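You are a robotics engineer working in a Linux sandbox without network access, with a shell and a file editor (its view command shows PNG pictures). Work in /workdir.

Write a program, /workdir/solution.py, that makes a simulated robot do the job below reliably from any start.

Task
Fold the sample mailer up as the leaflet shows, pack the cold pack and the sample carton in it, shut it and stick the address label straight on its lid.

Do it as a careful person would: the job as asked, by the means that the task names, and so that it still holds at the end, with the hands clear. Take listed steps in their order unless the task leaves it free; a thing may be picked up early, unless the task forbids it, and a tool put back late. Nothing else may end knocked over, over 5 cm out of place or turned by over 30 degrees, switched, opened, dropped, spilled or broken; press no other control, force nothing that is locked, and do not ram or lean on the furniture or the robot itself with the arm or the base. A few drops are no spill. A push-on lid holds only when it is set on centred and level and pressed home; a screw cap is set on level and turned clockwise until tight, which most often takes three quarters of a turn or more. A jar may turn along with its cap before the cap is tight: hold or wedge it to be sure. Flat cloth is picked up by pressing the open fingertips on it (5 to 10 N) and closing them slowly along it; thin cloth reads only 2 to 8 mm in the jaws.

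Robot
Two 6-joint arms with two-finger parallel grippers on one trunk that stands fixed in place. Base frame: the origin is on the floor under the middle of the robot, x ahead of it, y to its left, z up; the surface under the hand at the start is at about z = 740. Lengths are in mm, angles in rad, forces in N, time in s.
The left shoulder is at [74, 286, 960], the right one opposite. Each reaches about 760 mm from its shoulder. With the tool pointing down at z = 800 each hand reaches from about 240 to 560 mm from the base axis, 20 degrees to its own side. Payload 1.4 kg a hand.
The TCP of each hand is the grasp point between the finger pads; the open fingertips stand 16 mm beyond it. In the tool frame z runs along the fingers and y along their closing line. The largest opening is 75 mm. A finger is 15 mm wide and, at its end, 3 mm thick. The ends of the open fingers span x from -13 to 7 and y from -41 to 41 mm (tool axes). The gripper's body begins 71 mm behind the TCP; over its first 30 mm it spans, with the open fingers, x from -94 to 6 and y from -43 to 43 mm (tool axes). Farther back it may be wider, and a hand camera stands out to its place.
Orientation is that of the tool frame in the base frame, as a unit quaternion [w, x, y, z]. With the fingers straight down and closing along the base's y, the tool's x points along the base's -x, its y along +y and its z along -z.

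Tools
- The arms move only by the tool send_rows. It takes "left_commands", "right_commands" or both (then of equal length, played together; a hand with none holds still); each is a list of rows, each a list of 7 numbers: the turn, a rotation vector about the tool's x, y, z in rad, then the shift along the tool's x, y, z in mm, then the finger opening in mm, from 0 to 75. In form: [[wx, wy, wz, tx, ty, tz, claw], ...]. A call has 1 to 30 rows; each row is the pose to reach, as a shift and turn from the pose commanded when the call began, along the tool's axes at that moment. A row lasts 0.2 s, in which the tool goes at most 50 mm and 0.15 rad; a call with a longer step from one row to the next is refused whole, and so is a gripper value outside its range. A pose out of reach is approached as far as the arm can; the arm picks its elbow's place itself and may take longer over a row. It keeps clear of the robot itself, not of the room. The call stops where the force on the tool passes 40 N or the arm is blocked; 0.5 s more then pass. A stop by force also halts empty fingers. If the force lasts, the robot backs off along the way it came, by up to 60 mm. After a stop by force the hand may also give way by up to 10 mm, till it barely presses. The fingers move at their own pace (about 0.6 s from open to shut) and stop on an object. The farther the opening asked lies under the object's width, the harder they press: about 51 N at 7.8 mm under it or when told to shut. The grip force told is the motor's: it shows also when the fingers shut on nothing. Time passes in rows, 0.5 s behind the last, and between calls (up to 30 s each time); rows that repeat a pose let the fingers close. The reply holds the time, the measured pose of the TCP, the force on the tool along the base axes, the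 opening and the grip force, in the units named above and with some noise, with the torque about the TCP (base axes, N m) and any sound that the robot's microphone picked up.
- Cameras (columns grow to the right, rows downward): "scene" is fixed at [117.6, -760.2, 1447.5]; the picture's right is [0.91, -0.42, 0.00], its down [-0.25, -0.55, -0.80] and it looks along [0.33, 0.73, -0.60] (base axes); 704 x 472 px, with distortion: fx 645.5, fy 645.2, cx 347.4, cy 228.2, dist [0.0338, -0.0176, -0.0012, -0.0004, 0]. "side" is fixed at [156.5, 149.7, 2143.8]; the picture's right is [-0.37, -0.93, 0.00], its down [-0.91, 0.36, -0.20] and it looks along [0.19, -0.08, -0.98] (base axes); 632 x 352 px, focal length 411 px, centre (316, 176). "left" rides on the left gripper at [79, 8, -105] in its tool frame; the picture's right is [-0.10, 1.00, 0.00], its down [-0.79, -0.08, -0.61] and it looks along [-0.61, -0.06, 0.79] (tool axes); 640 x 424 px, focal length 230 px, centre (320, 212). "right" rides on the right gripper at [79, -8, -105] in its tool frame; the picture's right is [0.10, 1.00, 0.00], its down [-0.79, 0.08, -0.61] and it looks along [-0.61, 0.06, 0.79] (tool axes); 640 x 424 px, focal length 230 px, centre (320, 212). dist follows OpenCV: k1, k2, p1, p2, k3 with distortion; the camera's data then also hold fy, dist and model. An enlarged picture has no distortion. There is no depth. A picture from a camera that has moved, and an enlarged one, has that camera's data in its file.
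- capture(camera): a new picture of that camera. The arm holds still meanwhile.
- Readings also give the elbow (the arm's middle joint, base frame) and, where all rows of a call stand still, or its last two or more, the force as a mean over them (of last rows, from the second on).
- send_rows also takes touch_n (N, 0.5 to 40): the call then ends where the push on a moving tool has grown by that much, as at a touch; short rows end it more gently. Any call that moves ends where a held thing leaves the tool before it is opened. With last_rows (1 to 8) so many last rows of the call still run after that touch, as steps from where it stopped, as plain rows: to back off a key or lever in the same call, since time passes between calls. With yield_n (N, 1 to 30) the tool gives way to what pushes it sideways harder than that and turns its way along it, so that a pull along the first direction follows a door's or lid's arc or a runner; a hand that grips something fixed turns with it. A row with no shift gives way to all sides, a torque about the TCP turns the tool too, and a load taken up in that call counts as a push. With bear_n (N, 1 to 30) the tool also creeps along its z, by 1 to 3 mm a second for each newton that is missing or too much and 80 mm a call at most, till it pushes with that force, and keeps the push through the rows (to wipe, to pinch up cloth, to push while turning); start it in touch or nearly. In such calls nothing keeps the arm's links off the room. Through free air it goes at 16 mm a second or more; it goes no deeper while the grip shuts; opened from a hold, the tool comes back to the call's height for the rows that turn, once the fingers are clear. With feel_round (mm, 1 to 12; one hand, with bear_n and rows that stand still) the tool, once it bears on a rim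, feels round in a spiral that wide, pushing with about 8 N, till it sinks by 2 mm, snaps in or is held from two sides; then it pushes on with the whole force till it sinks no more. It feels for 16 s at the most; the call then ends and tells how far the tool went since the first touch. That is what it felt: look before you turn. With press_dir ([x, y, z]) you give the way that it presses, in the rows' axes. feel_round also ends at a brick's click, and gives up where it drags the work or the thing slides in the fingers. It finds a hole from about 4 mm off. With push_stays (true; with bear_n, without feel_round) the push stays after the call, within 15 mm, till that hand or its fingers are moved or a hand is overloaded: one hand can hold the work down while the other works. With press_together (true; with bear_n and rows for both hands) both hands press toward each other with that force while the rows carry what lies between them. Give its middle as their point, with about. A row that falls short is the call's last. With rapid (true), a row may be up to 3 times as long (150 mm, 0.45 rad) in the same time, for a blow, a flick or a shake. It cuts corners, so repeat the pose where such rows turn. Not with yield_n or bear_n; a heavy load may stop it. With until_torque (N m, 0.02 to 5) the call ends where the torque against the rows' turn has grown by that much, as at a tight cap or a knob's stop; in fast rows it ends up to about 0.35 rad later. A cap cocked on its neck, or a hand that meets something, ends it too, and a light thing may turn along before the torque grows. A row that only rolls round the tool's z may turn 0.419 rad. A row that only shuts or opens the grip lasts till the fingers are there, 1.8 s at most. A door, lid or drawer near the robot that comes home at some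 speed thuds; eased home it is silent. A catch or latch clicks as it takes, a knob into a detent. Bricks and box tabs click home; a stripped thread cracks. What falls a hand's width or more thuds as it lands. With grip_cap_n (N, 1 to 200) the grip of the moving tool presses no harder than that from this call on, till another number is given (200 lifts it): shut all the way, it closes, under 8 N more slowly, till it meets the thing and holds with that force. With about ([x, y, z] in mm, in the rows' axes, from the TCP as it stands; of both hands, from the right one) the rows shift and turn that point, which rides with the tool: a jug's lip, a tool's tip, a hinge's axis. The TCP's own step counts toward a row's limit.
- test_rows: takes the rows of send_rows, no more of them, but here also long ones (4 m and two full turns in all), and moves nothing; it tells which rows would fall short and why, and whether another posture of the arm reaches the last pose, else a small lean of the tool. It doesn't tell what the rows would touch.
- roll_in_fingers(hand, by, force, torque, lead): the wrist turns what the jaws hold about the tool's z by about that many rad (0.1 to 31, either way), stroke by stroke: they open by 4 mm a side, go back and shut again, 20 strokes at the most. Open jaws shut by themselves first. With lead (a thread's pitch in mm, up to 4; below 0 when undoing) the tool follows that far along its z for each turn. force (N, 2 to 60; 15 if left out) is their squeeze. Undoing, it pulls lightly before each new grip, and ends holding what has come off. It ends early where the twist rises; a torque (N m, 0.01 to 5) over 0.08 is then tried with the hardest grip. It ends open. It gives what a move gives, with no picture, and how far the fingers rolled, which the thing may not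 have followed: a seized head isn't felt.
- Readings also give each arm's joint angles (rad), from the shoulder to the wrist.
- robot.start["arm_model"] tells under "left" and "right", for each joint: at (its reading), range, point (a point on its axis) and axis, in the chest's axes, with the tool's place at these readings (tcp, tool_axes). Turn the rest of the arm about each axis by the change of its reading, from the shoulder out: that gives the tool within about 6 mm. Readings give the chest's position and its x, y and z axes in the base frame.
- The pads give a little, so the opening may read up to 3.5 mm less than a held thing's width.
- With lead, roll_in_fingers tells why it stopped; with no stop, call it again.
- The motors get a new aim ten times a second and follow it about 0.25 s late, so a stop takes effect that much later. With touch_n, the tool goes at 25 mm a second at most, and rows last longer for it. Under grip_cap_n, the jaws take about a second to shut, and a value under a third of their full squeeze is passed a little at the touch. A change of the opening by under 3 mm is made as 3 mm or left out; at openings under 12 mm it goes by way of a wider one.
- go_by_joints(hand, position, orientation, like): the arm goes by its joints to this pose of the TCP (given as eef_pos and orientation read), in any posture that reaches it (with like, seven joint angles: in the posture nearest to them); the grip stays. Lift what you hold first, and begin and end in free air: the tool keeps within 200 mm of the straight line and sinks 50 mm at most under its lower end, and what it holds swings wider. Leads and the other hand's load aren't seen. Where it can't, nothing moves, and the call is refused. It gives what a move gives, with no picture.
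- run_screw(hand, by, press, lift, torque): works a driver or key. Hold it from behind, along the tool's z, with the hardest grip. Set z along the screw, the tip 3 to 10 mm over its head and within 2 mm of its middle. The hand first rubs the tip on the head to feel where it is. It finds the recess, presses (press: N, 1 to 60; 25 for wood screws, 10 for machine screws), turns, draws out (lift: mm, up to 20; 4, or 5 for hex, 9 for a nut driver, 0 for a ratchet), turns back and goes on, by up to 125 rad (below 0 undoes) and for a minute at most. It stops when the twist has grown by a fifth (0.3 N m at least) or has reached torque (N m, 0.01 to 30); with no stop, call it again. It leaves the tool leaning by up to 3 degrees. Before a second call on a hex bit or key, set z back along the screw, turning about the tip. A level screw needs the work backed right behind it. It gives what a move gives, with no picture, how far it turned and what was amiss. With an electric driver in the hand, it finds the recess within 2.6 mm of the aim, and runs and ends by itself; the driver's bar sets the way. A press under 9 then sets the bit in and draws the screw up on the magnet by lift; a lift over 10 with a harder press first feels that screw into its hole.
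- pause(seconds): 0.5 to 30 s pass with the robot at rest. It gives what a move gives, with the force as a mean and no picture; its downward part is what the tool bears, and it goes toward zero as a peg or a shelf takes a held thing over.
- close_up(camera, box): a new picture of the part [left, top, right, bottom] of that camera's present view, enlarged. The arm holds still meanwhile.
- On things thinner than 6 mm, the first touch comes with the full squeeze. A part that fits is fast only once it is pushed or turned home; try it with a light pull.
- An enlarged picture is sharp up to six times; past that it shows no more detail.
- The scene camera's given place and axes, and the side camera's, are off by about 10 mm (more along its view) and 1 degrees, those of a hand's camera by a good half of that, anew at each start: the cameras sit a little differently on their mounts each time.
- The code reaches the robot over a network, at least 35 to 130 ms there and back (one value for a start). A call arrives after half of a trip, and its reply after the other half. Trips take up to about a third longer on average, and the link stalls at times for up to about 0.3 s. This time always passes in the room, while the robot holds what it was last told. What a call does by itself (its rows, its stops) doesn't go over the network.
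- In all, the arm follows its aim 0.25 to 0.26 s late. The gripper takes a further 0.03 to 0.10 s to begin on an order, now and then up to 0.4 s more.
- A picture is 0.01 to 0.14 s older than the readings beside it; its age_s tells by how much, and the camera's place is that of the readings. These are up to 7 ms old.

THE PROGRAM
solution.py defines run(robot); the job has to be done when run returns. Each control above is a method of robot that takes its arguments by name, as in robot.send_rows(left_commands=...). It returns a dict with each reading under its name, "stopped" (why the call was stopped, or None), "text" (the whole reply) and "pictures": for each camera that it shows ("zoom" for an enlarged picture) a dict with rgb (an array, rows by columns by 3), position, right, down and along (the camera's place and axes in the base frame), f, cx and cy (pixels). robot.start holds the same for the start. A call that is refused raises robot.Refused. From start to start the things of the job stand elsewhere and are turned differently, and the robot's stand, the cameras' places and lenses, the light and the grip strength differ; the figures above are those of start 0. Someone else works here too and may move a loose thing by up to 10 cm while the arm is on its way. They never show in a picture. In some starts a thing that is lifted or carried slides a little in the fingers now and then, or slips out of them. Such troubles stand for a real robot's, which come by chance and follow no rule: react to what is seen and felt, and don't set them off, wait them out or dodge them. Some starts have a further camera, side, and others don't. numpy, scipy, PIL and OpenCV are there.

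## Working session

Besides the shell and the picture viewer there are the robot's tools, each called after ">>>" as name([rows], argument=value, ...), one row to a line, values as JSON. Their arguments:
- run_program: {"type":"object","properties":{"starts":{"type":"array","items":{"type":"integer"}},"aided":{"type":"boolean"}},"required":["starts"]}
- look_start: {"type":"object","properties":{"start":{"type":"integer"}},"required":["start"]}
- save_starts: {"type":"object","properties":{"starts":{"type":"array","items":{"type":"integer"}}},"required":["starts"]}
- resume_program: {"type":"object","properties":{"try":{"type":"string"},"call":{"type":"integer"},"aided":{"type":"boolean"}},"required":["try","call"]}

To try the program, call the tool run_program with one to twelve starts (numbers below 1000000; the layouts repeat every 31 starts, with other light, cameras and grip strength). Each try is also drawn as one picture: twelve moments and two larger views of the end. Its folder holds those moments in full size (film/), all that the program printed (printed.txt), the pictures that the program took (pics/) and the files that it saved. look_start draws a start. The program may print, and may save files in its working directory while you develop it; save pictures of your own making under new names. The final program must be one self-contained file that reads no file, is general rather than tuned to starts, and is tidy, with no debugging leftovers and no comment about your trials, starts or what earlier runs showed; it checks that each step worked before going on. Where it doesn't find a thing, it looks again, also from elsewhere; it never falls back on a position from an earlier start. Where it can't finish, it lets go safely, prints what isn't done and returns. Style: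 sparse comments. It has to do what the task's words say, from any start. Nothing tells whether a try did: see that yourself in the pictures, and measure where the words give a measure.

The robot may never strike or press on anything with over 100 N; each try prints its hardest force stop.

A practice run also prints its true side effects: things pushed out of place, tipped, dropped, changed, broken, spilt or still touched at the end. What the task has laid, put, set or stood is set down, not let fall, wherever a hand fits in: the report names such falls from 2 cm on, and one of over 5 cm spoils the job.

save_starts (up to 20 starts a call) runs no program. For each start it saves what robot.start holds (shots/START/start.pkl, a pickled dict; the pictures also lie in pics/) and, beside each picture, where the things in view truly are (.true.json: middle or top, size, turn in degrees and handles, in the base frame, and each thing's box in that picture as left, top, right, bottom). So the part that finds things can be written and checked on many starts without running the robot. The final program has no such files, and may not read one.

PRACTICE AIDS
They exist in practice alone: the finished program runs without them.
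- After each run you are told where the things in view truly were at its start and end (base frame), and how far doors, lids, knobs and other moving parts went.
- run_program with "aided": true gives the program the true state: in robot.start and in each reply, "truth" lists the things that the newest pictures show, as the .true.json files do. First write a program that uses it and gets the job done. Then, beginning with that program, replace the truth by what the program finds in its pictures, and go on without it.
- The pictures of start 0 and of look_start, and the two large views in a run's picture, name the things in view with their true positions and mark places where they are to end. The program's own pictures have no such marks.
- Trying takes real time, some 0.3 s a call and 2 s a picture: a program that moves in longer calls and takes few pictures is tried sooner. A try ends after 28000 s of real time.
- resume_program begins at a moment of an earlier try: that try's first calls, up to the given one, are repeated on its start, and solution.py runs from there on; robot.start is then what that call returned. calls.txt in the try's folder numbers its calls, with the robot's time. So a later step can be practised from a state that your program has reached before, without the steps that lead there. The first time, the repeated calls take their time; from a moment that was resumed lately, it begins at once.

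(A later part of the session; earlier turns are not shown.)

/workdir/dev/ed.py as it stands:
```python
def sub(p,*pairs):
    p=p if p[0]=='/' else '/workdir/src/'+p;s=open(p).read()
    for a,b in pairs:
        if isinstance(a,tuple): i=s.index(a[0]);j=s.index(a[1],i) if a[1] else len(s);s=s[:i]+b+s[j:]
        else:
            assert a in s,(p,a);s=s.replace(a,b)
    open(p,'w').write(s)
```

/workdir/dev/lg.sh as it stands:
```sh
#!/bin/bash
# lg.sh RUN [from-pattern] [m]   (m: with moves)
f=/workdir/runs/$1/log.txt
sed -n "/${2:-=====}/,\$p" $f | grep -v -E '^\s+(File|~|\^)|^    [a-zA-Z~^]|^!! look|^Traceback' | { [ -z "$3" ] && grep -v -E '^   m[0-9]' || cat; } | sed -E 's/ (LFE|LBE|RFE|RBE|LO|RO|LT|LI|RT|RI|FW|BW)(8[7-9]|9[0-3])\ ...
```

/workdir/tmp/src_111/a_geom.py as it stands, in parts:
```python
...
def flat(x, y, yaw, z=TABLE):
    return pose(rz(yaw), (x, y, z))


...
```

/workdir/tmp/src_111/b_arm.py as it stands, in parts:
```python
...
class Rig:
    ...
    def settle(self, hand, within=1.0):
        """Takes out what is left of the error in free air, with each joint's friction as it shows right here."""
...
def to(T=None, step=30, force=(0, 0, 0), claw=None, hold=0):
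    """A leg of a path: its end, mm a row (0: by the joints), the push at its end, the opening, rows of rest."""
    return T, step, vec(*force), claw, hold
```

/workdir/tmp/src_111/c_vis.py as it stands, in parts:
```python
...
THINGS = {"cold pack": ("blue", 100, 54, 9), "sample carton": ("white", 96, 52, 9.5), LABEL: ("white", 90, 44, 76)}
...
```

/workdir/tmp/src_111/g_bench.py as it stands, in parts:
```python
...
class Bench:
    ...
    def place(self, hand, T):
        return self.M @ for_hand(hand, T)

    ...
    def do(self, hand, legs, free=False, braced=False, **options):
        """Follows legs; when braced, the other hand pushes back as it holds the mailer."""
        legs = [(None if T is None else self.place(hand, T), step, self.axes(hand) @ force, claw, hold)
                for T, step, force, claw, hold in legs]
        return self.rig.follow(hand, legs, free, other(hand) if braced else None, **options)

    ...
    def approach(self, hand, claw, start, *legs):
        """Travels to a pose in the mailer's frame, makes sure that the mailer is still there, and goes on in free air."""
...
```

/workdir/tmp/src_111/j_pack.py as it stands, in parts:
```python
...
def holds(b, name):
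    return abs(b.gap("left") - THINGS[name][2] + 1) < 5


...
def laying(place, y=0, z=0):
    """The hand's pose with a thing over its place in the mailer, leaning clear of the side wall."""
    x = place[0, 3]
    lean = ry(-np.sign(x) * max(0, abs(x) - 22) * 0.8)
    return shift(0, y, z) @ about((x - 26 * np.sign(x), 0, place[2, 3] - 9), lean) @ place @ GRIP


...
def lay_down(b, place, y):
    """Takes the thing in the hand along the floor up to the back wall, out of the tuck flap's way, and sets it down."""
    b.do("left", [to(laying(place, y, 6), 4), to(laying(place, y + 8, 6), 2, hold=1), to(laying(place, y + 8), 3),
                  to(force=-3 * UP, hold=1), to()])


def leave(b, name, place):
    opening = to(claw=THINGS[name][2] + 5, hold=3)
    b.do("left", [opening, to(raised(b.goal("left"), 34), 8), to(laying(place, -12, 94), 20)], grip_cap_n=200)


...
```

```bash
cd /workdir && dev/lg.sh 111_start21 "===== 3" m | sed -n '/crease_back/,/===== 4/p' | head -40; echo; dev/lg.sh 111_start15 "===== 3" m | sed -n '/take_front_left 2[89]/,/===== 4/p' | head -30; grep -c 'take_front.*40 N' runs/1[01]*/log.txt | grep -v ':0'; grep -h 'failed take_front' runs/1[01]*/log.txt | wc -l;  grep -h '^> take_front' runs/1[01]*/log.txt | wc -l
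```

```text
> crease_back 242
> take_front_left 242
 m243 take_front r [-536 -278 200] lag [0 0 1] F [0 0 0] g60 dq [-3 -25 15 12 12 12] 
 m244 take_front l [-83 -102 74] lag [1 -1 1] F [0 0 0] g51 dq [14 -21 11 -14 -16 -10] 
 look 247 lies_still le sc si share 0.85 moved (-0.6 -0.4 -0.1) err (-0.1 0.5 0.2) | FW37 BW57 LBE11
 m248 take_front l [-42 -96 17] lag [-1 -2 0] F [0 0 0] g51 dq [7 10 -15 -20 14 17] 
!! stop in take_front<pull_to_site stopped in row 3 (left hand): the force on the tool passed its limit at 40 N (the readings are from after the 
 m250 take_front l [-36 -88 22] lag [0 0 0] F [0 0 -4] g28 dq [0 0 0 0 0 0] 
 m251 take_front l [-81 -96 81] lag [-2 -1 1] F [0 0 0] g38 dq [-12 -24 -19 26 -25 -27] 
 m253 lookout l [-101 -7 215] lag [-1 -1 -4] F [0 0 0] g60 dq [-7 22 -15 15 14 19] 
 look 256 take_front le sc si share 0.88 moved (6.8 14.4 -0.3) err (0.3 0.7 0.2) | FW37 BW53 LBE11
!! failed take_front_left gaps 59.7 60.2 FW36 BW54 LID-2 LBE11 RBE-2
> take_front_left 256
 m257 take_front l [-83 -102 74] lag [2 2 -1] F [0 0 0] g50 dq [8 -6 6 -27 -22 -14] 
 look 260 lies_still le sc si share 0.87 moved (-0.3 -0.1 0.0) err (-0.0 0.5 0.1) | FW37 BW53 LBE11
 m261 take_front l [-42 -96 18] lag [0 -1 -1] F [0 0 0] g50 dq [7 17 -20 -21 15 16] 
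!! stop in take_front<pull_to_site stopped in row 5 (left hand): the held thing left the tool; the commanded pose is now the measured one
 m264 take_front l [-42 -62 33] lag [-9 2 -7] F [0 0 -4] g3 dq [-11 45 0 41 31 -16] 
 m265 take_front l [-42 -59 33] lag [-8 1 -6] F [0 0 -6] g3 dq [-12 53 3 47 43 -21] 
 m266 shove l [-72 -94 44] lag [-7 -8 -5] F [0 0 0] g3 dq [-3 -12 18 42 0 -6] 
 m269 settle 3 [-9.1 5.6 -5.4] [-2.7 4.3 -1.4]
 m270 shove l [-34 -59 39] lag [-2 -3 -1] F [0 0 -6] g3 dq [-5 48 33 -1 67 18] 
 m272 lookout r [-101 -7 215] lag [-3 -4 -1] F [0 0 0] g60 dq [5 16 -11 -13 -12 -11] 
 look 276 shove share 0.87 moved (8.8 4.0 0.0) err (0.4 0.3 0.1) | BW51 LBE11
 m277 shove r [-581 -177 200] lag [1 0 -2] F [0 0 0] g60 dq [2 -28 27 3 15 14] 
 m278 shove l [-49 -64 45] lag [-6 -4 -5] F [0 0 0] g3 dq [-12 -16 21 33 -23 -2] 
 m280 settle 2 [-3.9 5.5 -5. ] [-1.2 1.2 -0.6]
 m281 shove l [-40 -60 40] lag [0 -2 0] F [0 0 -6] g3 dq [-7 40 34 -7 63 20] 
 m282 lookout r [-101 -7 215] lag [-2 -1 -2] F [0 0 0] g60 dq [3 23 -15 -17 -14 -13] 
 look 286 shove share 0.86 moved (0.6 2.0 0.1) err (0.4 0.5 -0.0) | BW52 LBE11
 m287 pull_to_site l [-42 -65 32] lag [-2 2 -6] F [0 0 -3] g3 dq [9 19 27 -30 54 27] 
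 m288 pull_to_site l [-86 -75 92] lag [-3 -2 -3] F [0 0 0] g38 dq [-7 -14 -20 21 -17 -16] 
 m290 lookout l [-101 -7 215] lag [0 -2 0] F [0 0 0] g60 dq [9 10 -14 19 19 19] 
 look 294 pull_to_site share 0.89 moved (-1.5 8.1 -2.2) err (1.0 1.1 0.2) | LBE11
 m295 crease_back l [-342 -195 200] lag [-2 0 -1] F [0 0 0] g60 dq [-11 -11 10 11 16 17] 
 m296 crease_back r [-184 0 48] lag [-1 1 1] F [0 0 0] g0 dq [-7 -28 7 -11 11 19] 
 look 300 lies_still share 0.89 moved (-0.5 -0.7 0.1) err (0.4 0.7 0.2) | FW52 BW52
 m301 crease_back r [-184 0 15] lag [0 2 1] F [0 0 0] g0 dq [-7 16 16 -25 -18 10] 
 m303 settle 2 [1.6 -0.5 1.4] [0.4 -0.1 -0.4]
 m304 crease_back r [-184 0 3] lag [5 9 9] F [0 0 -25] g0 dq [-7 130 76 67 88 -30] 

> take_front_left 290
 m291 take_front r [-529 -135 200] lag [0 1 -1] F [0 0 0] g60 dq [-2 -17 13 12 10 14] 
 m292 take_front l [-83 -102 74] lag [-2 0 0] F [0 0 0] g50 dq [7 -19 14 -23 -12 -8] 
 look 295 lies_still le sc si share 0.84 moved (-0.2 -0.8 -0.1) err (0.1 -0.4 -0.0) | FW36 LBE-8
 m296 take_front l [-42 -96 17] lag [0 -2 -1] F [0 0 0] g50 dq [10 9 -10 -34 15 17] 
!! stop in take_front<raise_walls stopped in row 4 (left hand): the held thing left the tool; the commanded pose is now the measured one
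!! stop in recover<take_front stopped in row 4 (left hand): the force on the tool passed its limit at 40 N (the readings are from after the 
 m300 take_front l [-36 -84 33] lag [0 0 0] F [0 0 -4] g18 dq [0 0 0 0 0 0] 
 m301 take_front l [-82 -92 92] lag [0 1 1] F [0 0 0] g38 dq [-8 -18 -20 25 -19 -16] 
 m303 lookout l [-101 -7 215] lag [-1 1 -2] F [0 0 0] g60 dq [-11 23 -19 21 9 9] 
 look 306 take_front le sc si share 0.83 moved (6.4 13.0 -2.4) err (0.4 -0.6 -0.0) | FW37 BW80 LBE-8
!! failed take_front_left gaps 59.8 59.8 FW37 BW79 LBE-8 RBE-15
> take_front_left 306
 m307 take_front l [-83 -102 75] lag [0 1 0] F [0 0 0] g50 dq [7 -15 13 -33 -16 -12] 
 look 310 lies_still le sc si share 0.75 moved (0.5 0.2 -0.0) err (0.9 -0.4 -0.0) | FW37 BW80 LBE-8
 m311 take_front l [-42 -96 19] lag [-1 -2 -2] F [0 0 0] g50 dq [7 20 -14 -28 11 15] 
 m312 take_front l [-42 -62 33] lag [-6 5 -5] F [0 0 -4] g7 dq [-9 45 -4 35 39 -12] 
 m313 take_front l [-42 -59 33] lag [-6 4 -5] F [0 0 -6] g7 dq [-8 53 2 36 58 -16] 
 m315 lookout r [-101 -7 215] lag [-1 -1 -2] F [0 0 0] g60 dq [6 16 -10 -28 -11 -15] 
 look 319 raise_walls share 0.80 moved (2.8 -1.4 -1.2) err (0.2 0.0 -0.2) | BW78 LBE-8
CK 4 call 319 pics 93
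===== 4 folding the ears in
runs/111_start15/log.txt:1
runs/111_start21/log.txt:1
2
130
```

```bash
cd /workdir; wc -l src/*.py; cat src/j_pack.py
```

```text
   218 src/a_geom.py
   213 src/b_arm.py
   277 src/c_vis.py
   109 src/d_cal.py
    73 src/e_box.py
   164 src/e_fit.py
   142 src/f_room.py
    90 src/f_way.py
   293 src/g_bench.py
   260 src/h_setup.py
   397 src/i_fold.py
   158 src/j_pack.py
   137 src/k_shut.py
   267 src/l_label.py
    43 src/m_run.py
  2841 total


# ---------------------------------------------------------------- packing

def sight_near(b, camera, name, near):
    view = b.rig.zoom(camera, tf(near, 1.9 * corners_of(name)))
    return view and sighting(view, name, near)


def holds(b, name):
    return abs(b.gap("left") - THINGS[name][2] + 1) < 5


def pick(b, name):
    """Takes a thing by its long sides; tells whether that has worked."""
    find(b, name)
    easy, T = grasp(b.things[name], b.solids("left", name))
    if easy < 0:
        slide(b, name, free_spot(b, name))
        return False
    b.travel("left", raised(T @ GRIP, 40), 75)
    b.rig.settle("left")
    seen = sight_near(b, "left", name, T)
    if seen is None or np.linalg.norm((seen - T)[:3, 3]) > 13 or abs(wrap(yaw_of(seen) - yaw_of(T), 180)) > 6:
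        return False
    b.rig.follow("left", [to(T @ GRIP, 8, hold=1)], free=True)
    b.rig.settle("left")
    b.rig.follow("left", [to(claw=0, hold=7)], grip_cap_n=8)
    if holds(b, name):
        b.rig.follow("left", [to(raised(T @ GRIP, 12), 6)], free=True)
        del b.room.blocks[name]
        return True
    b.rig.follow("left", [to(claw=75, hold=3), to(raised(T @ GRIP, 50), 12)])
    return False


def berth(name, packed):
    """Where in the mailer a thing is to lie: along its depth, beside what is in it or else on top of that."""
    _, length, width, height = THINGS[name]
    for x in (36, -30, -42, 42):
        place = flat(x, 2, 90, CARD + height)
        if Block(place, (length / 2, width / 2), 0).beside(packed).min(initial=99) > 6:
            return place
    return flat(np.clip(packed[:, 0].mean(), -30, 30), 2, 90, packed[:, 2].max() + height)


def laying(place, y=0, z=0):
    """The hand's pose with a thing over its place in the mailer, leaning clear of the side wall."""
    x = place[0, 3]
    lean = ry(-np.sign(x) * max(0, abs(x) - 22) * 0.8)
    return shift(0, y, z) @ about((x - 26 * np.sign(x), 0, place[2, 3] - 9), lean) @ place @ GRIP


def reach_inside(b):
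    for x in (36, -30):
        for z in (0, 90):
            b.travel("left", b.M @ laying(flat(x, 2, 90, 12), 0, z), 60)


def lying_inside(b, name, place):
    """Points round the lit part of the thing's top, in the mailer's frame, if it lies in there; else None."""
    colour, length, width, height = THINGS[name]
    b.look(["left"])
    b.approach("left", 75, tool((9, -25, 135), 0), to())
    top = shift(0, 0, place[2, 3] + height)
    view = b.rig.zoom("left", tf(b.M @ top, 1.9 * corners_of(name)))
    for outline in outlines(view, colour, b.M @ top, (-90, 90, -70, 70)):
        if cv2.contourArea(outline) > 0.3 * length * width and (abs(outline) < (86, 67)).all():
            return tf(top, np.pad(outline, ((0, 0), (0, 1))))
    return None


def put_down(b):
    """Lowers what the left hand holds until it meets something, and lets go of it."""
    T = b.rig.arms["left"].goal
    b.rig.follow("left", [to(raised(T, TABLE + 3 - T[2, 3]), 5, hold=2)], touch_n=12)
    b.rig.follow("left", [to(claw=75, hold=3), to(raised(b.rig.tip("left"), 50), 12)], grip_cap_n=200)


def slid_back(b, name):
    """How far the thing in the hand sticks out toward the camera, beyond where it was taken."""
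    colour, length, _, height = THINGS[name]
    view, grid = b.rig.look("left"), table_grid(-length / 2 - 28, -length / 2 - 3, -12, 12, 1, -height)
    shown = sample(view.mask(colour), view.project(tf(b.rig.tip("left") @ inv(GRIP), grid))).mean(0) > 0.6
    return 3 + len(shown) - shown.argmax() if shown.any() else 0


def bring_over(b, name, place):
    """Carries the thing in the hand to over its place; tells whether it and the mailer are both there."""
    load = tf(inv(GRIP), corners_of(name))
    for last in (False, False, True):
        there = b.carry("left", b.M @ laying(place, -4, 96 - place[2, 3]), load)
        if not holds(b, name):
            return False
        if there and (last or b.lies_still()):
            return True
        b.look(["right"])
        if b.off_site(45):
            return False
    return False


def lay_down(b, place, y):
    """Takes the thing in the hand along the floor up to the back wall, out of the tuck flap's way, and sets it down."""
    b.do("left", [to(laying(place, y, 6), 4), to(laying(place, y + 8, 6), 2, hold=1), to(laying(place, y + 8), 3),
                  to(force=-3 * UP, hold=1), to()])


def leave(b, name, place):
    opening = to(claw=THINGS[name][2] + 5, hold=3)
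    b.do("left", [opening, to(raised(b.goal("left"), 34), 8), to(laying(place, -12, 94), 20)], grip_cap_n=200)


def set_back(b, name, place):
    """Takes hold of a thing that lies too near the front wall, and lays it down again."""
    b.approach("left", THINGS[name][2] + 10, laying(place, 0, 96 - place[2, 3]), to(laying(place, 0, 30), 8))
    b.rig.settle("left")
    b.do("left", [to(laying(place, 0, -1), 4, hold=1)])
    b.do("left", [to(claw=0, hold=7)], grip_cap_n=8)
    if holds(b, name):
        lay_down(b, place, 4 - place[1, 3])
    leave(b, name, place)


def pack(b, name, packed):
    """Lays a thing in the mailer; gives the points round its top."""
    place = berth(name, packed)
    for _ in range(6):
        fetch(b, 35)
        if not pick(b, name):
            continue
        taken = b.rig.arms["left"].goal
        if bring_over(b, name, place):
            y = 2 + slid_back(b, name)
            if b.do("left", [to(laying(place, y, 90 - place[2, 3]), 8), to(laying(place, y, 24), 8)], free=True):
                b.rig.settle("left", 1.5)
                lay_down(b, place, y)
            leave(b, name, place)
        elif holds(b, name):
            b.carry("left", taken, tf(inv(GRIP), corners_of(name)))
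            put_down(b)
            continue
        for last in (False, False, True):
            rim = lying_inside(b, name, place)
            if rim is None:
                break
            x, y, _ = (rim.min(0) + rim.max(0)) / 2
            if last or y > -1 or np.ptp(rim[:, 0]) > 66:
                return rim
            with contextlib.suppress(Miss):
                set_back(b, name, flat(x, max(-7, y - 2), 90, place[2, 3]))
    raise Trouble(f"the {name} could not be packed")


def pack_goods(b):
    packed = np.zeros((0, 3))
    for name in GOODS:
        packed = np.vstack([packed, pack(b, name, packed)])
```

```bash
cd /workdir; cat src/l_label.py; cat src/m_run.py
```

```text
# ---------------------------------------------------------------- the label

LABEL_PLACE = shift(15, 0, 65.5)
# Edges of the label, by the heading toward them, with the slopes at which it can be set down on each.
EDGES = {90: (24, 30), 0: (15, 20, 25), 180: (15, 20, 25)}


def label_grip(heading, roll, slope=0):
    """The hand's pose in the frame of the label: at the middle of its free edge or, from the side, at a corner."""
    c = np.cos(np.radians(heading))
    corner = (14 * c - 45 * np.sign(c), -10 - 9 * c * c if c * roll > 0 else -13, 0)
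    return tool(corner if abs(c) > 0.4 else (0, -10, 0), heading, 90 - slope, roll)


def edge_middle(edge, inset=0):
    return rz(edge)[:, 0] * (45 - inset, 22 - inset, 0)


def tilted_label(edge, slope, height=0):
    """The label's pose in the mailer's frame, with this edge over its place on the lid."""
    return raised(LABEL_PLACE, height) @ about(edge_middle(edge), rot(np.radians(slope) * np.cross(UP, rz(edge)[:, 0])))


def bedded(edge, slope, grip):
    """The hand's pose, a little open, once it has let the label down as far as the lower finger goes."""
    T = tilted_label(edge, slope) @ shift(0, 0, 6) @ grip
    low = tilted_label(edge, 5) @ grip
    return shift(*(low - tilted_label(edge, slope) @ grip)[:2, 3], LABEL_PLACE[2, 3] + 1 - tf(T, hull(12)[:24])[:, 2].min()) @ T


def drawn_out(low, pin, length=36, height=15):
    """Where the hand gets as it draws straight away from the pin."""
    return shift(*length * unit((low[:3, 3] - pin) * (1, 1, 0)) + height * UP) @ low


def comfort(easy):
    return min(0.5, easy, 3 * easy - 0.4) + 0.1 * easy


def takings(b):
    """The best ways to take the label, with the fingers as level as they can be: rating, hand, heading, roll, slope."""
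    solids, options = [TABLETOP] + b.room.solids() + mailer_solids(b.M, b.angles), []
    for hand in HANDS:
        for roll, headings in ((90, range(25, 181, 5)), (-90, range(-5, 156, 5))):
            for heading in headings:
                poses = {slope: b.things[LABEL] @ label_grip(heading, roll, slope) for slope in range(3, 34, 3)}
                rating, slope = best((comfort(ease(hand, [T, backed(T, 30)], solids, hull(30, 80))) - slope / 32, slope)
                                     for slope, T in poses.items())
                options.append((rating, hand, heading, roll, slope))
    return sorted(options, reverse=True)[:30]


def presses(point, edge, claw):
    """Ways to set the fingertips down on a point of the lid, side by side along an edge of the label: merit, pose, opening."""
    return [(-abs(tilt) / 300, tool(point, edge + flip, tilt) @ shift(-tilt / 6, 0, 0), claw)
            for tilt in (0, 12, -12, 24, -24, 36) for flip in (0, 180)]


def pins(edge, slope):
    """Ways to pin the label by the edge that it stands on."""
    places = [tf(tilted_label(edge, slope), edge_middle(edge, 12) + (x, 0, 0)) for x in ((0, 28, -28) if edge == 90 else (0,))]
    return presses(places[0], edge, 44 if edge == 90 else 20) + [
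        (-0.1 - tilt / 400, tool(place, heading, tilt, roll) @ shift(-6, 0, 0), 0)
        for tilt in (20, 40) for roll in (0, 60, -60) for place in places for heading in range(0, 360, 30)]


def easiest(hand, M, options, solids):
    """The best of such ways with the mailer at M: rating, pose, opening."""
    found = -9, None, 0
    for merit, T, claw in options:
        if 1 + merit > found[0]:
            found = best([found, (merit + ease(hand, [M @ T, raised(M @ T, 40)], solids, hull(claw, 40)), M @ T, claw)])
    return found


def laying_room(arm, M, grip, edge, slope):
    """Boxes round the arm as it sets the label down and as it has drawn out."""
    out = drawn_out(bedded(edge, slope, grip), tf(LABEL_PLACE, edge_middle(edge, 12)))
    return [box for T in (tilted_label(edge, slope) @ grip, out) for box in arm.solids(arm.solve(M @ T), 12)]


def plan_label(b, M, ways):
    """How easily the label goes to the lid at M; the way to take it, the edge to set down and the slope for that."""
    solids, options, found = [TABLETOP] + b.room.solids() + mailer_solids(M, b.angles), [], (-99,)
    for taking, hand, heading, roll, slope in ways:
        grip = label_grip(heading, roll)
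        for edge in (edge for edge in EDGES if abs(edge - heading) < 65):
            for tilt in EDGES[edge]:
                above, low = M @ tilted_label(edge, tilt, 25) @ grip, M @ bedded(edge, tilt, grip)
                easy = min(ease(hand, [above, low], solids, hull(12, 80)), distances(tf(low, hull(12, 24)), solids) / 3)
                merit = -tilt / 200 - 0.1 * (edge == 90) - 0.4 * (tilt > 25)
                options.append((taking + comfort(easy) + merit, (hand, heading, roll, slope), edge, tilt))
    for rating, (hand, heading, roll, slope), edge, tilt in sorted(options, reverse=True)[:40]:
        if rating + comfort(0.6) > found[0]:
            beside = laying_room(b.rig.arms[hand], M, label_grip(heading, roll), edge, tilt)
            pinning = easiest(other(hand), M, pins(edge, tilt), solids + beside)[0]
            found = best([found, (rating + comfort(min(0.6, pinning - 0.2)), (hand, heading, roll, slope), edge, tilt)])
    return found


def pushed_on(M, hand, length):
    """Where the shut mailer gets when the hand pushes its own end of the front wall on by this length."""
    return M @ shift(0, length, 0) @ about((-62 * SIDE[hand], -60, 0), rz(-0.3 * length * SIDE[hand]))


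def turn_mailer(b, ways):
    """Turns the shut mailer toward the hand that is to lay the label, if that makes it easier; tells whether it has."""
    options = [(plan_label(b, b.M, ways)[0] + 0.15, None, 0)]
    for hand in HANDS:
        for pushes in ((30,), (60,), (60, 30), (60, 60)):
            M = functools.reduce(lambda M, length: pushed_on(M, hand, length), pushes, b.M)
            if distances(mailer_points(M, b.angles), b.room.solids()) > 25:
                options.append((plan_label(b, M, ways)[0] - sum(pushes) / 600, hand, pushes[0]))
    _, hand, length = best(options)
    if hand:
        start = tool((-62, -82, 35), 0, 35)
        b.approach(hand, 0, raised(start, 55), to(start, 10))
        b.do(hand, [to(shift(0, 18 + length, 0) @ start, 5, (0, 1, 0), hold=1), to(start, 12), to(raised(start, 55), 20)])
        b.M = pushed_on(b.M, hand, length)
        b.look(HANDS)
    return hand is not None


def peel_label(b, hand, heading, roll, slope):
    T = b.things[LABEL] @ label_grip(heading, roll, slope)
    b.travel(other(hand), park(other(hand)))
    b.travel(hand, backed(T, 32), 30)
    for goal in (backed(T, 32), T):
        b.rig.follow(hand, [to(goal, 6, hold=1)], free=True)
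        if apart(b.rig.tip(hand), goal)[0] > 12:
            b.rig.follow(hand, [to(raised(backed(T, 40), 30), 12)])
            b.look(HANDS)
            raise Miss(f"something is in the {hand} hand's way")
        b.rig.settle(hand, 1.5)
    b.rig.follow(hand, [to(claw=14, hold=2), to(claw=0, hold=5)])
    b.rig.follow(hand, [to(raised(T, 10), 2), to(raised(backed(T, 15), 45), 6)])


def drooping(grip, sag):
    """Points round the label as it hangs on both sides of the fingers; sag is that of an 80 mm length."""
    x, y = edge_points([rectangle(-45, 45, -22, 22)], 5)[0].T
    out = x - grip[0, 3]
    free = 45 - grip[0, 3] * np.sign(out)
    slope = sag * out * (6 * free ** 2 - 4 * free * abs(out) + out ** 2) / (3 * 80 ** 4)
    return np.c_[x - 0.57 * slope ** 2 * out, y, -slope * out]


def fit_held(view, tip, grip):
    """The hand's pose in the frame of the label that it holds, from the label's outline; None where that does not show."""
    T = tip @ inv(grip)
    scale = apart(T, view.pose)[0] / view.focal[0]
    disc = cv2.getStructuringElement(cv2.MORPH_ELLIPSE, (2 * int(5 / scale) + 1,) * 2)
    mask = cv2.morphologyEx(view.mask("white").astype(np.uint8), cv2.MORPH_CLOSE, disc)
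    field = scale * (cv2.distanceTransform(1 - mask, cv2.DIST_L2, 5) - cv2.distanceTransform(mask, cv2.DIST_L2, 5))

    def misses(v):
        return sample(field, view.project(tf(T @ flat(*v[:3], 0), drooping(grip, v[3]))))

    v, firmness = vec(0, 0, 0, 9), np.diag([0.05, 0.05, 0.1, 0.01])
    for reach in np.repeat((20, 10, 5, 2, 1), 4):
        r = misses(v)
        J = np.stack([misses(v + e) - misses(v - e) for e in np.eye(4) / 2], 1)
        w = 1 / (1 + (r / reach) ** 2) ** 2
        v -= np.linalg.solve(J.T @ (J * w[:, None]) + firmness, J.T @ (w * r) + firmness @ (v - (0, 0, 0, 9)))
    return inv(flat(*v[:3], 0)) @ grip if np.mean(abs(misses(v)) < 1) > 0.6 else None


def bring_label(b, hand, grip, above):
    """Carries the label to this pose over the lid; gives the grip as the other hand's camera shows it, else None."""
    for _ in range(3):
        if b.carry(hand, b.M @ above @ grip, tf(inv(grip), corners_of(LABEL)), 0) and b.lies_still():
            break
        b.rig.follow(hand, [to(raised(b.rig.arms[hand].goal, 30), 12)], free=True)
        b.look([other(hand)])
    for headings in ((15, 0, 30, 45), (-30, -15, -45)):
        b.lookout(other(hand), headings)
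        view = b.rig.zoom(other(hand), tf(b.rig.tip(hand) @ inv(grip), 1.9 * corners_of(LABEL)))
        seen = view and fit_held(view, b.rig.tip(hand), grip)
        if seen is not None:
            return seen
    return None


def press_label(b, hand, options, beside=()):
    """Sets the fingertips down on the label in the easiest of these ways; tells whether they bear on it."""
    rating, T, claw = easiest(hand, b.M, options, [*b.solids(hand), *beside])
    if rating < -0.4:
        return False
    b.travel(hand, raised(T, 35), claw)
    b.rig.follow(hand, [to(raised(T, 9), 8, hold=1)], free=True)
    b.rig.settle(hand, 2)
    return b.rig.follow(hand, [to(T, 2), to(force=-5 * UP, hold=1), to(force=-9 * UP, hold=2)])


def counter_turn(edge, grip):
    """On its long edge the label slews toward the fingers' heading as it is let down; this turn makes up for that."""
    heading = np.degrees(np.arctan2(grip[1, 2], grip[0, 2]))
    return about(LABEL_PLACE[:3, 3], rz(np.clip((75 - heading) / 17, -2.5, 2.5) if edge == 90 else 0))


def lay_label(b, hand, grip, edge, tilt):
    """Sets the label down on its edge, where the other hand pins it while the fingers let it down and draw out."""
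    M, touching, helper = b.M @ counter_turn(edge, grip), tilted_label(edge, tilt), other(hand)
    b.rig.follow(hand, [to(M @ raised(touching, 17) @ grip, 4, hold=1)], free=True)
    b.rig.settle(hand, 1.5)
    b.rig.follow(hand, [to(M @ touching @ grip, 2, hold=1)])
    options, beside = pins(edge, tilt), laying_room(b.rig.arms[hand], M, grip, edge, tilt)
    while not press_label(b, helper, options, beside):
        b.rig.follow(helper, [to(raised(b.rig.tip(helper), 30), 12)])
        options = [option for option in options if option[2] == 0 and apart(b.M @ option[1], b.rig.tip(helper))[1] > 0.5]
        if easiest(helper, b.M, options, b.solids(helper))[0] < 0:
            raise Trouble("the label cannot be pinned down")
    low = M @ bedded(edge, tilt, grip)
    b.rig.follow(hand, [to(M @ touching @ shift(0, 0, 6) @ grip, 3, claw=12, hold=3), to(low, 2, hold=1)])
    b.rig.follow(helper, [to(raised(b.rig.arms[helper].goal, -4), 2, -9 * UP, hold=2)])
    pin = b.rig.tip(helper)[:3, 3]
    b.rig.follow(hand, [to(drawn_out(low, pin, 30, 0), 2, hold=1), to(drawn_out(low, pin), 8)])
    b.lift_off(helper)
    for leaving in (helper, hand):
        b.travel(leaving, park(leaving))


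def label_on_lid(b, hands):
    """The label's pose in the mailer's frame if it lies on the lid, else None."""
    b.look(hands)
    for hand in hands:
        for headings in ((15, 0, 30, 45), (-30, -15, -45)):
            b.lookout(hand, headings)
            seen = sight_near(b, hand, LABEL, b.M @ LABEL_PLACE)
            if seen is not None:
                return flat(*(inv(b.M) @ seen)[:2, 3], wrap(yaw_of(inv(b.M) @ seen), 180), LABEL_PLACE[2, 3])
    return None


def rub_label(b, hand, place):
    for y, claw in ((0, 0), (0, 36), (-12, 68), (12, 68)):
        press_label(b, hand, presses(tf(place, (0, y, 0.5)), 90, claw))
        b.lift_off(hand)


@insisting("the label did not come onto the lid")
def stick_label(b):
    for last in (False, False, True):
        find(b, LABEL)
        ways = takings(b)
        if last or not turn_mailer(b, ways):
            break
    _, (hand, heading, roll, slope), edge, tilt = plan_label(b, b.M, ways)
    peel_label(b, hand, heading, roll, slope)
    grip = label_grip(heading, roll)
    for first in (True, False, False):
        seen = bring_label(b, hand, grip, tilted_label(edge, tilt, 32))
        if seen is None and not first:
            break
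        grip = grip if seen is None else seen
        lay_label(b, hand, grip, edge, tilt)
        place = label_on_lid(b, [other(hand)])
        if place is not None:
            break
    b.travel(hand, park(hand))
    rub_label(b, other(hand), LABEL_PLACE if place is None else place)
    place = label_on_lid(b, HANDS)
    if place is not None and abs(yaw_of(place)) > 6:
        raise Trouble("the label does not lie straight on the lid")
    return place is not None


# ---------------------------------------------------------------- the job

STEPS = [
    ("finding the things", survey_room),
    ("choosing where to work", choose_sites),
    ("laying the blank out", place_blank),
    ("raising the front and back walls", raise_walls),
    ("folding the ears in", fold_ears),
    ("rolling the side walls in", roll_sides),
    ("packing", pack_goods),
    ("folding the lid's flaps", fold_flaps),
    ("shutting the lid", shut_lid),
    ("sticking the label on", stick_label),
]


def withdraw(b):
    """Lets go of what the hands hold and takes them clear."""
    if b.rig.arms["left"].claw == 0 and b.gap("left") > 40:
        put_down(b)
    for hand in HANDS:
        if b.rig.arms[hand].force.any() or b.pinches(hand):
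            b.let_go(hand, 40, 60)
    with contextlib.suppress(Trouble):
        b.travel("right", park("right"), 75)
    for hand in HANDS:
        b.travel(hand, park(hand), 75)


def run(robot):
    b, todo = Bench(robot), list(STEPS)
    try:
        while todo:
            todo[0][1](b)
            todo.pop(0)
    except (Trouble, robot.Refused) as trouble:
        print(f"Stopped: {trouble}. Not done: {'; '.join(name for name, _ in todo)}.")
    try:
        withdraw(b)
    except (Trouble, robot.Refused) as trouble:
        print(f"The hands are not parked: {trouble}.")
```

```bash
cd /workdir; python - <<'E'
import sys; sys.path.insert(0,'dev')
from ed import sub
sub('j_pack.py',
 ("for x in (36, -30, -42, 42):","for x in (36, -30, -33, -36, -38, 38):"),
 (("def set_back(b, name, place):","    leave(b, name, place)\n\n\ndef pack("),
 '''def set_back(b, name, lies, place):
    """Takes hold of a thing that lies too near the front wall, and lays it down again."""
    b.approach("left", THINGS[name][2] + 10, laying(lies, 0, 96 - lies[2, 3]), to(laying(lies, 0, 30), 8))
    b.rig.settle("left")
    b.do("left", [to(laying(lies, 0, -1), 4, hold=1)])
    b.do("left", [to(claw=0, hold=7)], grip_cap_n=8)
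    if holds(b, name):
        lay_down(b, place, 2)
    leave(b, name, place)


def pack('''),
 ("set_back(b, name, flat(x, max(-7, y - 2), 90, place[2, 3]))","set_back(b, name, flat(x, max(-7, y - 2), 90, place[2, 3]), place)"))
E
cat dev/ed.py; sed -n 105,160p src/j_pack.py; cat dev/t_lab2.py; cat dev/labl.sh
```

```text
def sub(p,*pairs):
    p=p if p[0]=='/' else '/workdir/src/'+p;s=open(p).read()
    for a,b in pairs:
        if isinstance(a,tuple): i=s.index(a[0]);j=s.index(a[1],i) if a[1] else len(s);s=s[:i]+b+s[j:]
        else:
            assert a in s,(p,a);s=s.replace(a,b)
    open(p,'w').write(s)
    b.do("left", [to(laying(place, y, 6), 4), to(laying(place, y + 8, 6), 2, hold=1), to(laying(place, y + 8), 3),
                  to(force=-3 * UP, hold=1), to()])


def leave(b, name, place):
    opening = to(claw=THINGS[name][2] + 5, hold=3)
    b.do("left", [opening, to(raised(b.goal("left"), 34), 8), to(laying(place, -12, 94), 20)], grip_cap_n=200)


def set_back(b, name, lies, place):
    """Takes hold of a thing that lies too near the front wall, and lays it down again."""
    b.approach("left", THINGS[name][2] + 10, laying(lies, 0, 96 - lies[2, 3]), to(laying(lies, 0, 30), 8))
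    b.rig.settle("left")
    b.do("left", [to(laying(lies, 0, -1), 4, hold=1)])
    b.do("left", [to(claw=0, hold=7)], grip_cap_n=8)
    if holds(b, name):
        lay_down(b, place, 2)
    leave(b, name, place)


def pack(    leave(b, name, place)


def pack(b, name, packed):
    """Lays a thing in the mailer; gives the points round its top."""
    place = berth(name, packed)
    for _ in range(6):
        fetch(b, 35)
        if not pick(b, name):
            continue
        taken = b.rig.arms["left"].goal
        if bring_over(b, name, place):
            y = 2 + slid_back(b, name)
            if b.do("left", [to(laying(place, y, 90 - place[2, 3]), 8), to(laying(place, y, 24), 8)], free=True):
                b.rig.settle("left", 1.5)
                lay_down(b, place, y)
            leave(b, name, place)
        elif holds(b, name):
            b.carry("left", taken, tf(inv(GRIP), corners_of(name)))
            put_down(b)
            continue
        for last in (False, False, True):
            rim = lying_inside(b, name, place)
            if rim is None:
                break
            x, y, _ = (rim.min(0) + rim.max(0)) / 2
            if last or y > -1 or np.ptp(rim[:, 0]) > 66:
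                return rim
            with contextlib.suppress(Miss):
                set_back(b, name, flat(x, max(-7, y - 2), 90, place[2, 3]), place)
    raise Trouble(f"the {name} could not be packed")


def pack_goods(b):
    packed = np.zeros((0, 3))
    for name in GOODS:
import glob,re,os
for d in sorted(glob.glob('runs/09[5-9]_start*'))+sorted(glob.glob('runs/1[01][0-9]_start*')):
    if not os.path.exists(d+'/log.txt'): continue
    L=open(d+'/log.txt').read()
    m=re.findall(r'> peel_label \d+ (\w+) (-?\d+) (-?\d+) (\d+)',L)
    if not m or 'fit_held' not in L: continue
    S=L[L.index('fit_held'):]
    fh=re.search(r'fit_held \d+ (.*)',S)[1]
    labs=re.findall(r'label \d+ \[ *(\S+) +(\S+) +(\S+) *\] (\S+) tilt (\d+)',S)
    pin=re.findall(r'press_label (\w) \[ *(\S+) +(\S+) +(\S+)\] lag \[ *(\S+) +(\S+) +(\S+)\] F \[ *\S+ +\S+ +-9\] g(\d+)',S)
    if len(labs)<5 or not pin: continue
    p=pin[0]
    print('%-13s'%d[5:],'%-5s %4s %3s %2s'%m[0],'| pin',p[0],'(%s %s %s)'%p[1:4],'lag',p[6],'g'+p[7],'| tilt',labs[0][4],'yaw',' '.join(l[3] for l in labs[:6]),'y',' '.join(l[1] for l in (labs[0],labs[2],labs[4])),'|',fh)
#!/bin/bash
sed -n '/fit_held/,$p' /workdir/runs/$1/log.txt | sed -E 's/ dq.*//; s/  +/ /g' | cut -c1-150
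```

```bash
cd /workdir; timeout 500 python dev/t_lab2.py 2>&1 | tail -90; cat dev/build.py; ls dev
```

```text
104_start60   right  155 -90  6 | pin l (-16 0 69) lag 5 g21 | tilt 18 yaw -0.2 -1.2 -0.2 -0.2 -0.2 -0.2 y 2.2 2.8 2.6 | (-3.2 -0.4 -0.8) true (-2.0 -0.9 -0.2) tilt 23
105_start60   left    55 -90  9 | pin r (-43 18 74) lag 7 g0 | tilt 36 yaw 2.5 0.5 -3.5 -3.5 -3.5 -5.5 y 5.9 2.2 2.2 | (0.3 1.0 0.5) true (-2.0 1.9 -2.3) tilt 37
106_start60   right  130 -90 15 | pin l (21 11 72) lag 1 g0 | tilt 24 yaw -0.8 0.2 2.2 2.2 2.2 2.2 y 5.3 2.2 3. | (-5.8 3.0 1.1) true (-1.6 3.7 4.0) tilt 26
107_start34   right  150 -90 12 | pin l (-15 0 71) lag 5 g20 | tilt 23 yaw -0.4 -1.4 -0.4 -0.4 -0.4 -0.4 y 1.8 2.8 3.6 | (1.5 7.7 -0.8) true (2.6 8.3 -1.2) tilt 27
107_start36   right  150 -90  3 | pin l (-15 0 72) lag 7 g20 | tilt 30 yaw -0.0 -1.0 1.0 1.0 1.0 1.0 y -0.8 -0.2 0.7 | (-0.8 2.2 1.1) true (-0.4 2.0 0.9) tilt 34
107_start40   left   120 -90  3 | pin r (10 16 71) lag 5 g0 | tilt 24 yaw 0.1 4.1 3.1 3.1 3.1 4.1 y 3.2 1.9 1.7 | (-3.4 1.4 0.6) true (-1.9 -1.0 2.9) tilt 26
107_start45   right  135 -90  6 | pin l (-15 0 72) lag 6 g20 | tilt 28 yaw -1.1 -2.1 -0.1 -0.1 -0.1 -0.1 y 1. 0.9 1.9 | (1.0 2.5 0.8) true (0.9 2.7 0.2) tilt 32
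107_start47   left    25  90  3 | pin r (-45 0 72) lag 7 g20 | tilt 30 yaw 0.6 0.6 -0.4 -0.4 -0.4 -0.4 y -2.1 -1.8 -1.6 | (3.9 1.1 -0.6) true (2.7 0.5 -0.2) tilt 33
107_start48   right  110 -90  3 | pin l (-10 16 71) lag 3 g0 | tilt 24 yaw -0.6 0.4 5.4 5.4 2.4 2.4 y 1.5 0. -1.2 | (2.9 1.7 0.2) true (7.4 1.4 -0.7) tilt 24
107_start50   left    25  90  6 | pin r (-45 0 72) lag 7 g20 | tilt 28 yaw 1.1 2.1 1.1 1.1 0.1 0.1 y 0.6 0.7 1.1 | (-1.2 -2.7 0.0) true (-3.6 -1.4 1.1) tilt 32
107_start54   left    25  90  3 | pin r (-45 0 72) lag 7 g20 | tilt 28 yaw 0.5 0.5 -1.5 -1.5 -1.5 -1.5 y -1. -0.7 -0.5 | (-1.7 5.4 0.1) true (-3.6 6.4 0.9) tilt 33
107_start55   right  155 -90  9 | pin l (-16 0 69) lag 6 g20 | tilt 19 yaw -0.3 -1.3 -0.3 -0.3 -0.3 -0.3 y 1.2 2. 2.5 | (-3.4 0.3 0.3) true (-0.4 0.1 -0.7) tilt 23
107_start56   left    25  90  3 | pin r (-45 0 72) lag 7 g20 | tilt 25 yaw 0.4 0.4 -1.6 -1.6 -2.6 -2.6 y -3.1 -1.3 -0.9 | (2.0 0.3 0.5) true (0.3 0.9 0.6) tilt 32
107_start58   right  155 -90  6 | pin l (-16 0 69) lag 5 g20 | tilt 14 yaw 0.7 -0.3 0.7 0.7 0.7 0.7 y -2.9 -1.3 -0.5 | (-2.3 1.9 0.3) true (-2.6 0.0 1.1) tilt 22
107_start61   right  150 -90  9 | pin l (-15 0 71) lag 6 g20 | tilt 25 yaw -1.0 -2.0 0.0 0.0 0.0 0.0 y 3.5 4.5 5.2 | (-1.1 2.2 -0.3) true (-0.3 2.0 -1.2) tilt 27
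110_start128  right   95 -90  3 | pin l (-10 16 71) lag 0 g0 | tilt 24 yaw -1.5 -0.5 4.5 4.5 -1.5 -1.5 y 5.9 3.8 -1.2 | (-5.2 -8.5 0.4) true (-0.3 -6.0 0.1) tilt 24
110_start132  right  110 -90 15 | pin l (-8 14 72) lag 1 g0 | tilt 24 yaw -2.3 -1.3 1.7 1.7 -0.3 0.7 y 2.8 1.1 -1. | (-1.6 -1.4 2.0) true (1.0 -0.5 0.5) tilt 25
110_start135  left    35  90  3 | pin r (-45 0 72) lag 7 g20 | tilt 27 yaw 0.9 0.9 0.9 0.9 0.9 -0.1 y 0. 0. 0. | (1.0 3.2 -0.1) true (-0.1 2.8 0.3) tilt 32
110_start98   right  150 -90  3 | pin l (-15 0 72) lag 6 g20 | tilt 27 yaw 0.5 0.5 1.5 1.5 1.5 1.5 y -1.1 -2.2 -2.3 | (1.4 2.0 0.9) true (-0.1 2.2 1.6) tilt 33
111_start10   right  155 -90  6 | pin l (-16 0 69) lag -3 g20 | tilt 9 yaw -1.1 -1.1 -1.1 -1.1 -1.1 -1.1 y 3.4 4. 3.8 | (-3.3 -4.6 -1.4) true (-1.3 -3.4 -2.3) tilt 23
111_start14   right  135 -90  6 | pin l (-15 0 72) lag 5 g20 | tilt 25 yaw -1.0 -1.0 -0.0 -0.0 -0.0 -0.0 y 1.1 2.6 2.5 | (-0.8 2.4 1.0) true (-0.4 3.0 1.2) tilt 32
111_start144  right  120 -90 24 | pin l (21 11 72) lag 1 g0 | tilt 24 yaw -1.7 -1.7 6.3 6.3 6.3 6.3 y 0.8 -5.8 -4.9 | (-2.0 0.6 2.9) true (1.1 1.7 5.5) tilt 24
111_start15   left    25  90  6 | pin r (-44 0 74) lag 7 g20 | tilt 27 yaw 1.0 1.0 -2.0 -2.0 -2.0 -2.0 y -1.1 1.2 1.4 | (2.1 2.3 -1.8) true (-0.6 2.2 -0.7) tilt 33
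111_start16   left    25  90  3 | pin r (-45 0 72) lag 7 g21 | tilt 27 yaw 1.1 1.1 0.1 0.1 0.1 0.1 y -1. -0.1 0. | (2.8 -1.9 -0.6) true (1.1 -2.1 0.2) tilt 33
111_start18   left    25  90 12 | pin r (-45 0 72) lag 6 g20 | tilt 29 yaw 0.3 1.3 0.3 0.3 -0.7 -0.7 y -1.9 -1.6 -1.8 | (2.5 0.9 -0.4) true (0.7 -1.4 -0.3) tilt 33
111_start19   left    25  90  6 | pin r (-45 0 72) lag 7 g20 | tilt 28 yaw 0.4 1.4 0.4 0.4 0.4 0.4 y 0.5 -0.6 0.4 | (-1.1 -0.5 -1.0) true (-1.9 -0.1 -0.7) tilt 33
111_start21   left    25  90  6 | pin r (-44 0 74) lag 9 g20 | tilt 29 yaw 2.6 2.6 1.6 1.6 1.6 1.6 y -2.9 -4.5 -4.2 | (0.6 1.9 -2.1) true (-2.7 1.2 0.7) tilt 33
111_start23   left    25  90  3 | pin r (-45 0 72) lag 6 g19 | tilt 28 yaw 1.0 1.0 -0.0 -0.0 -0.0 -0.0 y -1.9 -0.6 -0.4 | (2.4 -1.4 -0.2) true (0.2 -0.2 1.2) tilt 33
111_start24   right  155 -90  9 | pin l (-16 0 69) lag 6 g20 | tilt 19 yaw -1.0 -2.0 -1.0 -1.0 -0.0 -0.0 y 3.2 3.7 4.5 | (1.2 1.4 0.6) true (-0.4 0.7 0.9) tilt 23
111_start25   left    25  90  3 | pin r (-45 0 72) lag 6 g20 | tilt 26 yaw 0.8 0.8 -0.2 -0.2 -0.2 -1.2 y 0.4 0.5 0.7 | (1.5 -0.4 -0.1) true (0.0 -0.3 -0.1) tilt 33
111_start98   right  150 -90  3 | pin l (-15 0 72) lag 5 g20 | tilt 27 yaw 0.0 1.0 1.0 1.0 1.0 2.0 y -0.7 -0.9 -0.9 | (2.0 2.6 2.8) true (1.3 2.7 4.2) tilt 32
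import sys,glob,base64,zlib
# build.py                      -> the plain program
# build.py dev [flags] [ck.pkl] [extra.py] -> with the development overlay
s=''.join(open(f).read() for f in sorted(glob.glob('/workdir/src/?_*.py')))
if len(sys.argv)>1:
    a=sys.argv[2:];ck=[x for x in a if x.endswith('.pkl')];ex=[x for x in a if x.endswith('.py')]
    s=s.replace("if step(*args):","if logged(step, args):")
    s=s.replace("agreed = misfit <","print('misfit %.2f sights'%misfit,len(self.sights));agreed = misfit <")
    s+='\nFLAGS=%r\n'%dict((x+'=1').split('=')[:2] for x in a if x not in ck+ex)
    s+='STATE=%r\n'%(base64.b64encode(zlib.compress(open(ck[0],'rb').read())).decode() if ck else None)
    s+=open('/workdir/dev/harness.py').read()+''.join(open(x).read() for x in ex)
compile(s,'solution.py','exec');open('/workdir/solution.py','w').write(s)
beam.py
bot0.py
build.py
cal16.pkl
calfit.py
calfit2.py
chk.py
common.py
dry.py
e1.py
e10.py
e11.py
e12.py
e13.py
e14.py
e15.py
e16.py
e17.py
e18.py
e19.py
e2.py
e20.py
e21.py
e22.py
e23.py
e24.py
e25.py
e26.py
e27.py
e28.py
e29.py
e3.py
e30.py
e31.py
e32.py
e33.py
e34.py
e35.py
e36.py
e37.py
e38.py
e39.py
e4.py
e40.py
e41.py
e5.py
e6.py
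e7.py
e8.py
e9.py
ed.py
fr.py
harness.py
harness_old.py
kin.py
kin0.py
labl.sh
lay.py
ld.py
lg.sh
lib0.py
lk.py
mont.py
opt.py
outline.py
pc.py
pinch.py
rect.py
rooms.py
t_bw.py
t_choose.py
t_find.py
t_fit.py
t_foot.py
t_fr.py
t_goods.py
t_goods2.py
t_in.py
t_in2.py
t_in3.py
t_items.py
t_lab.py
t_lab2.py
t_lab3.py
t_lay.py
t_limit.py
t_map.py
t_over.py
t_pose.py
t_press.py
t_push.py
t_rect.py
t_seat.py
t_self.py
t_sight.py
t_sites.py
t_tab.py
t_things.py
t_way.py
tri.py
vis0.py
x1.py
x2.py
x3.py
```

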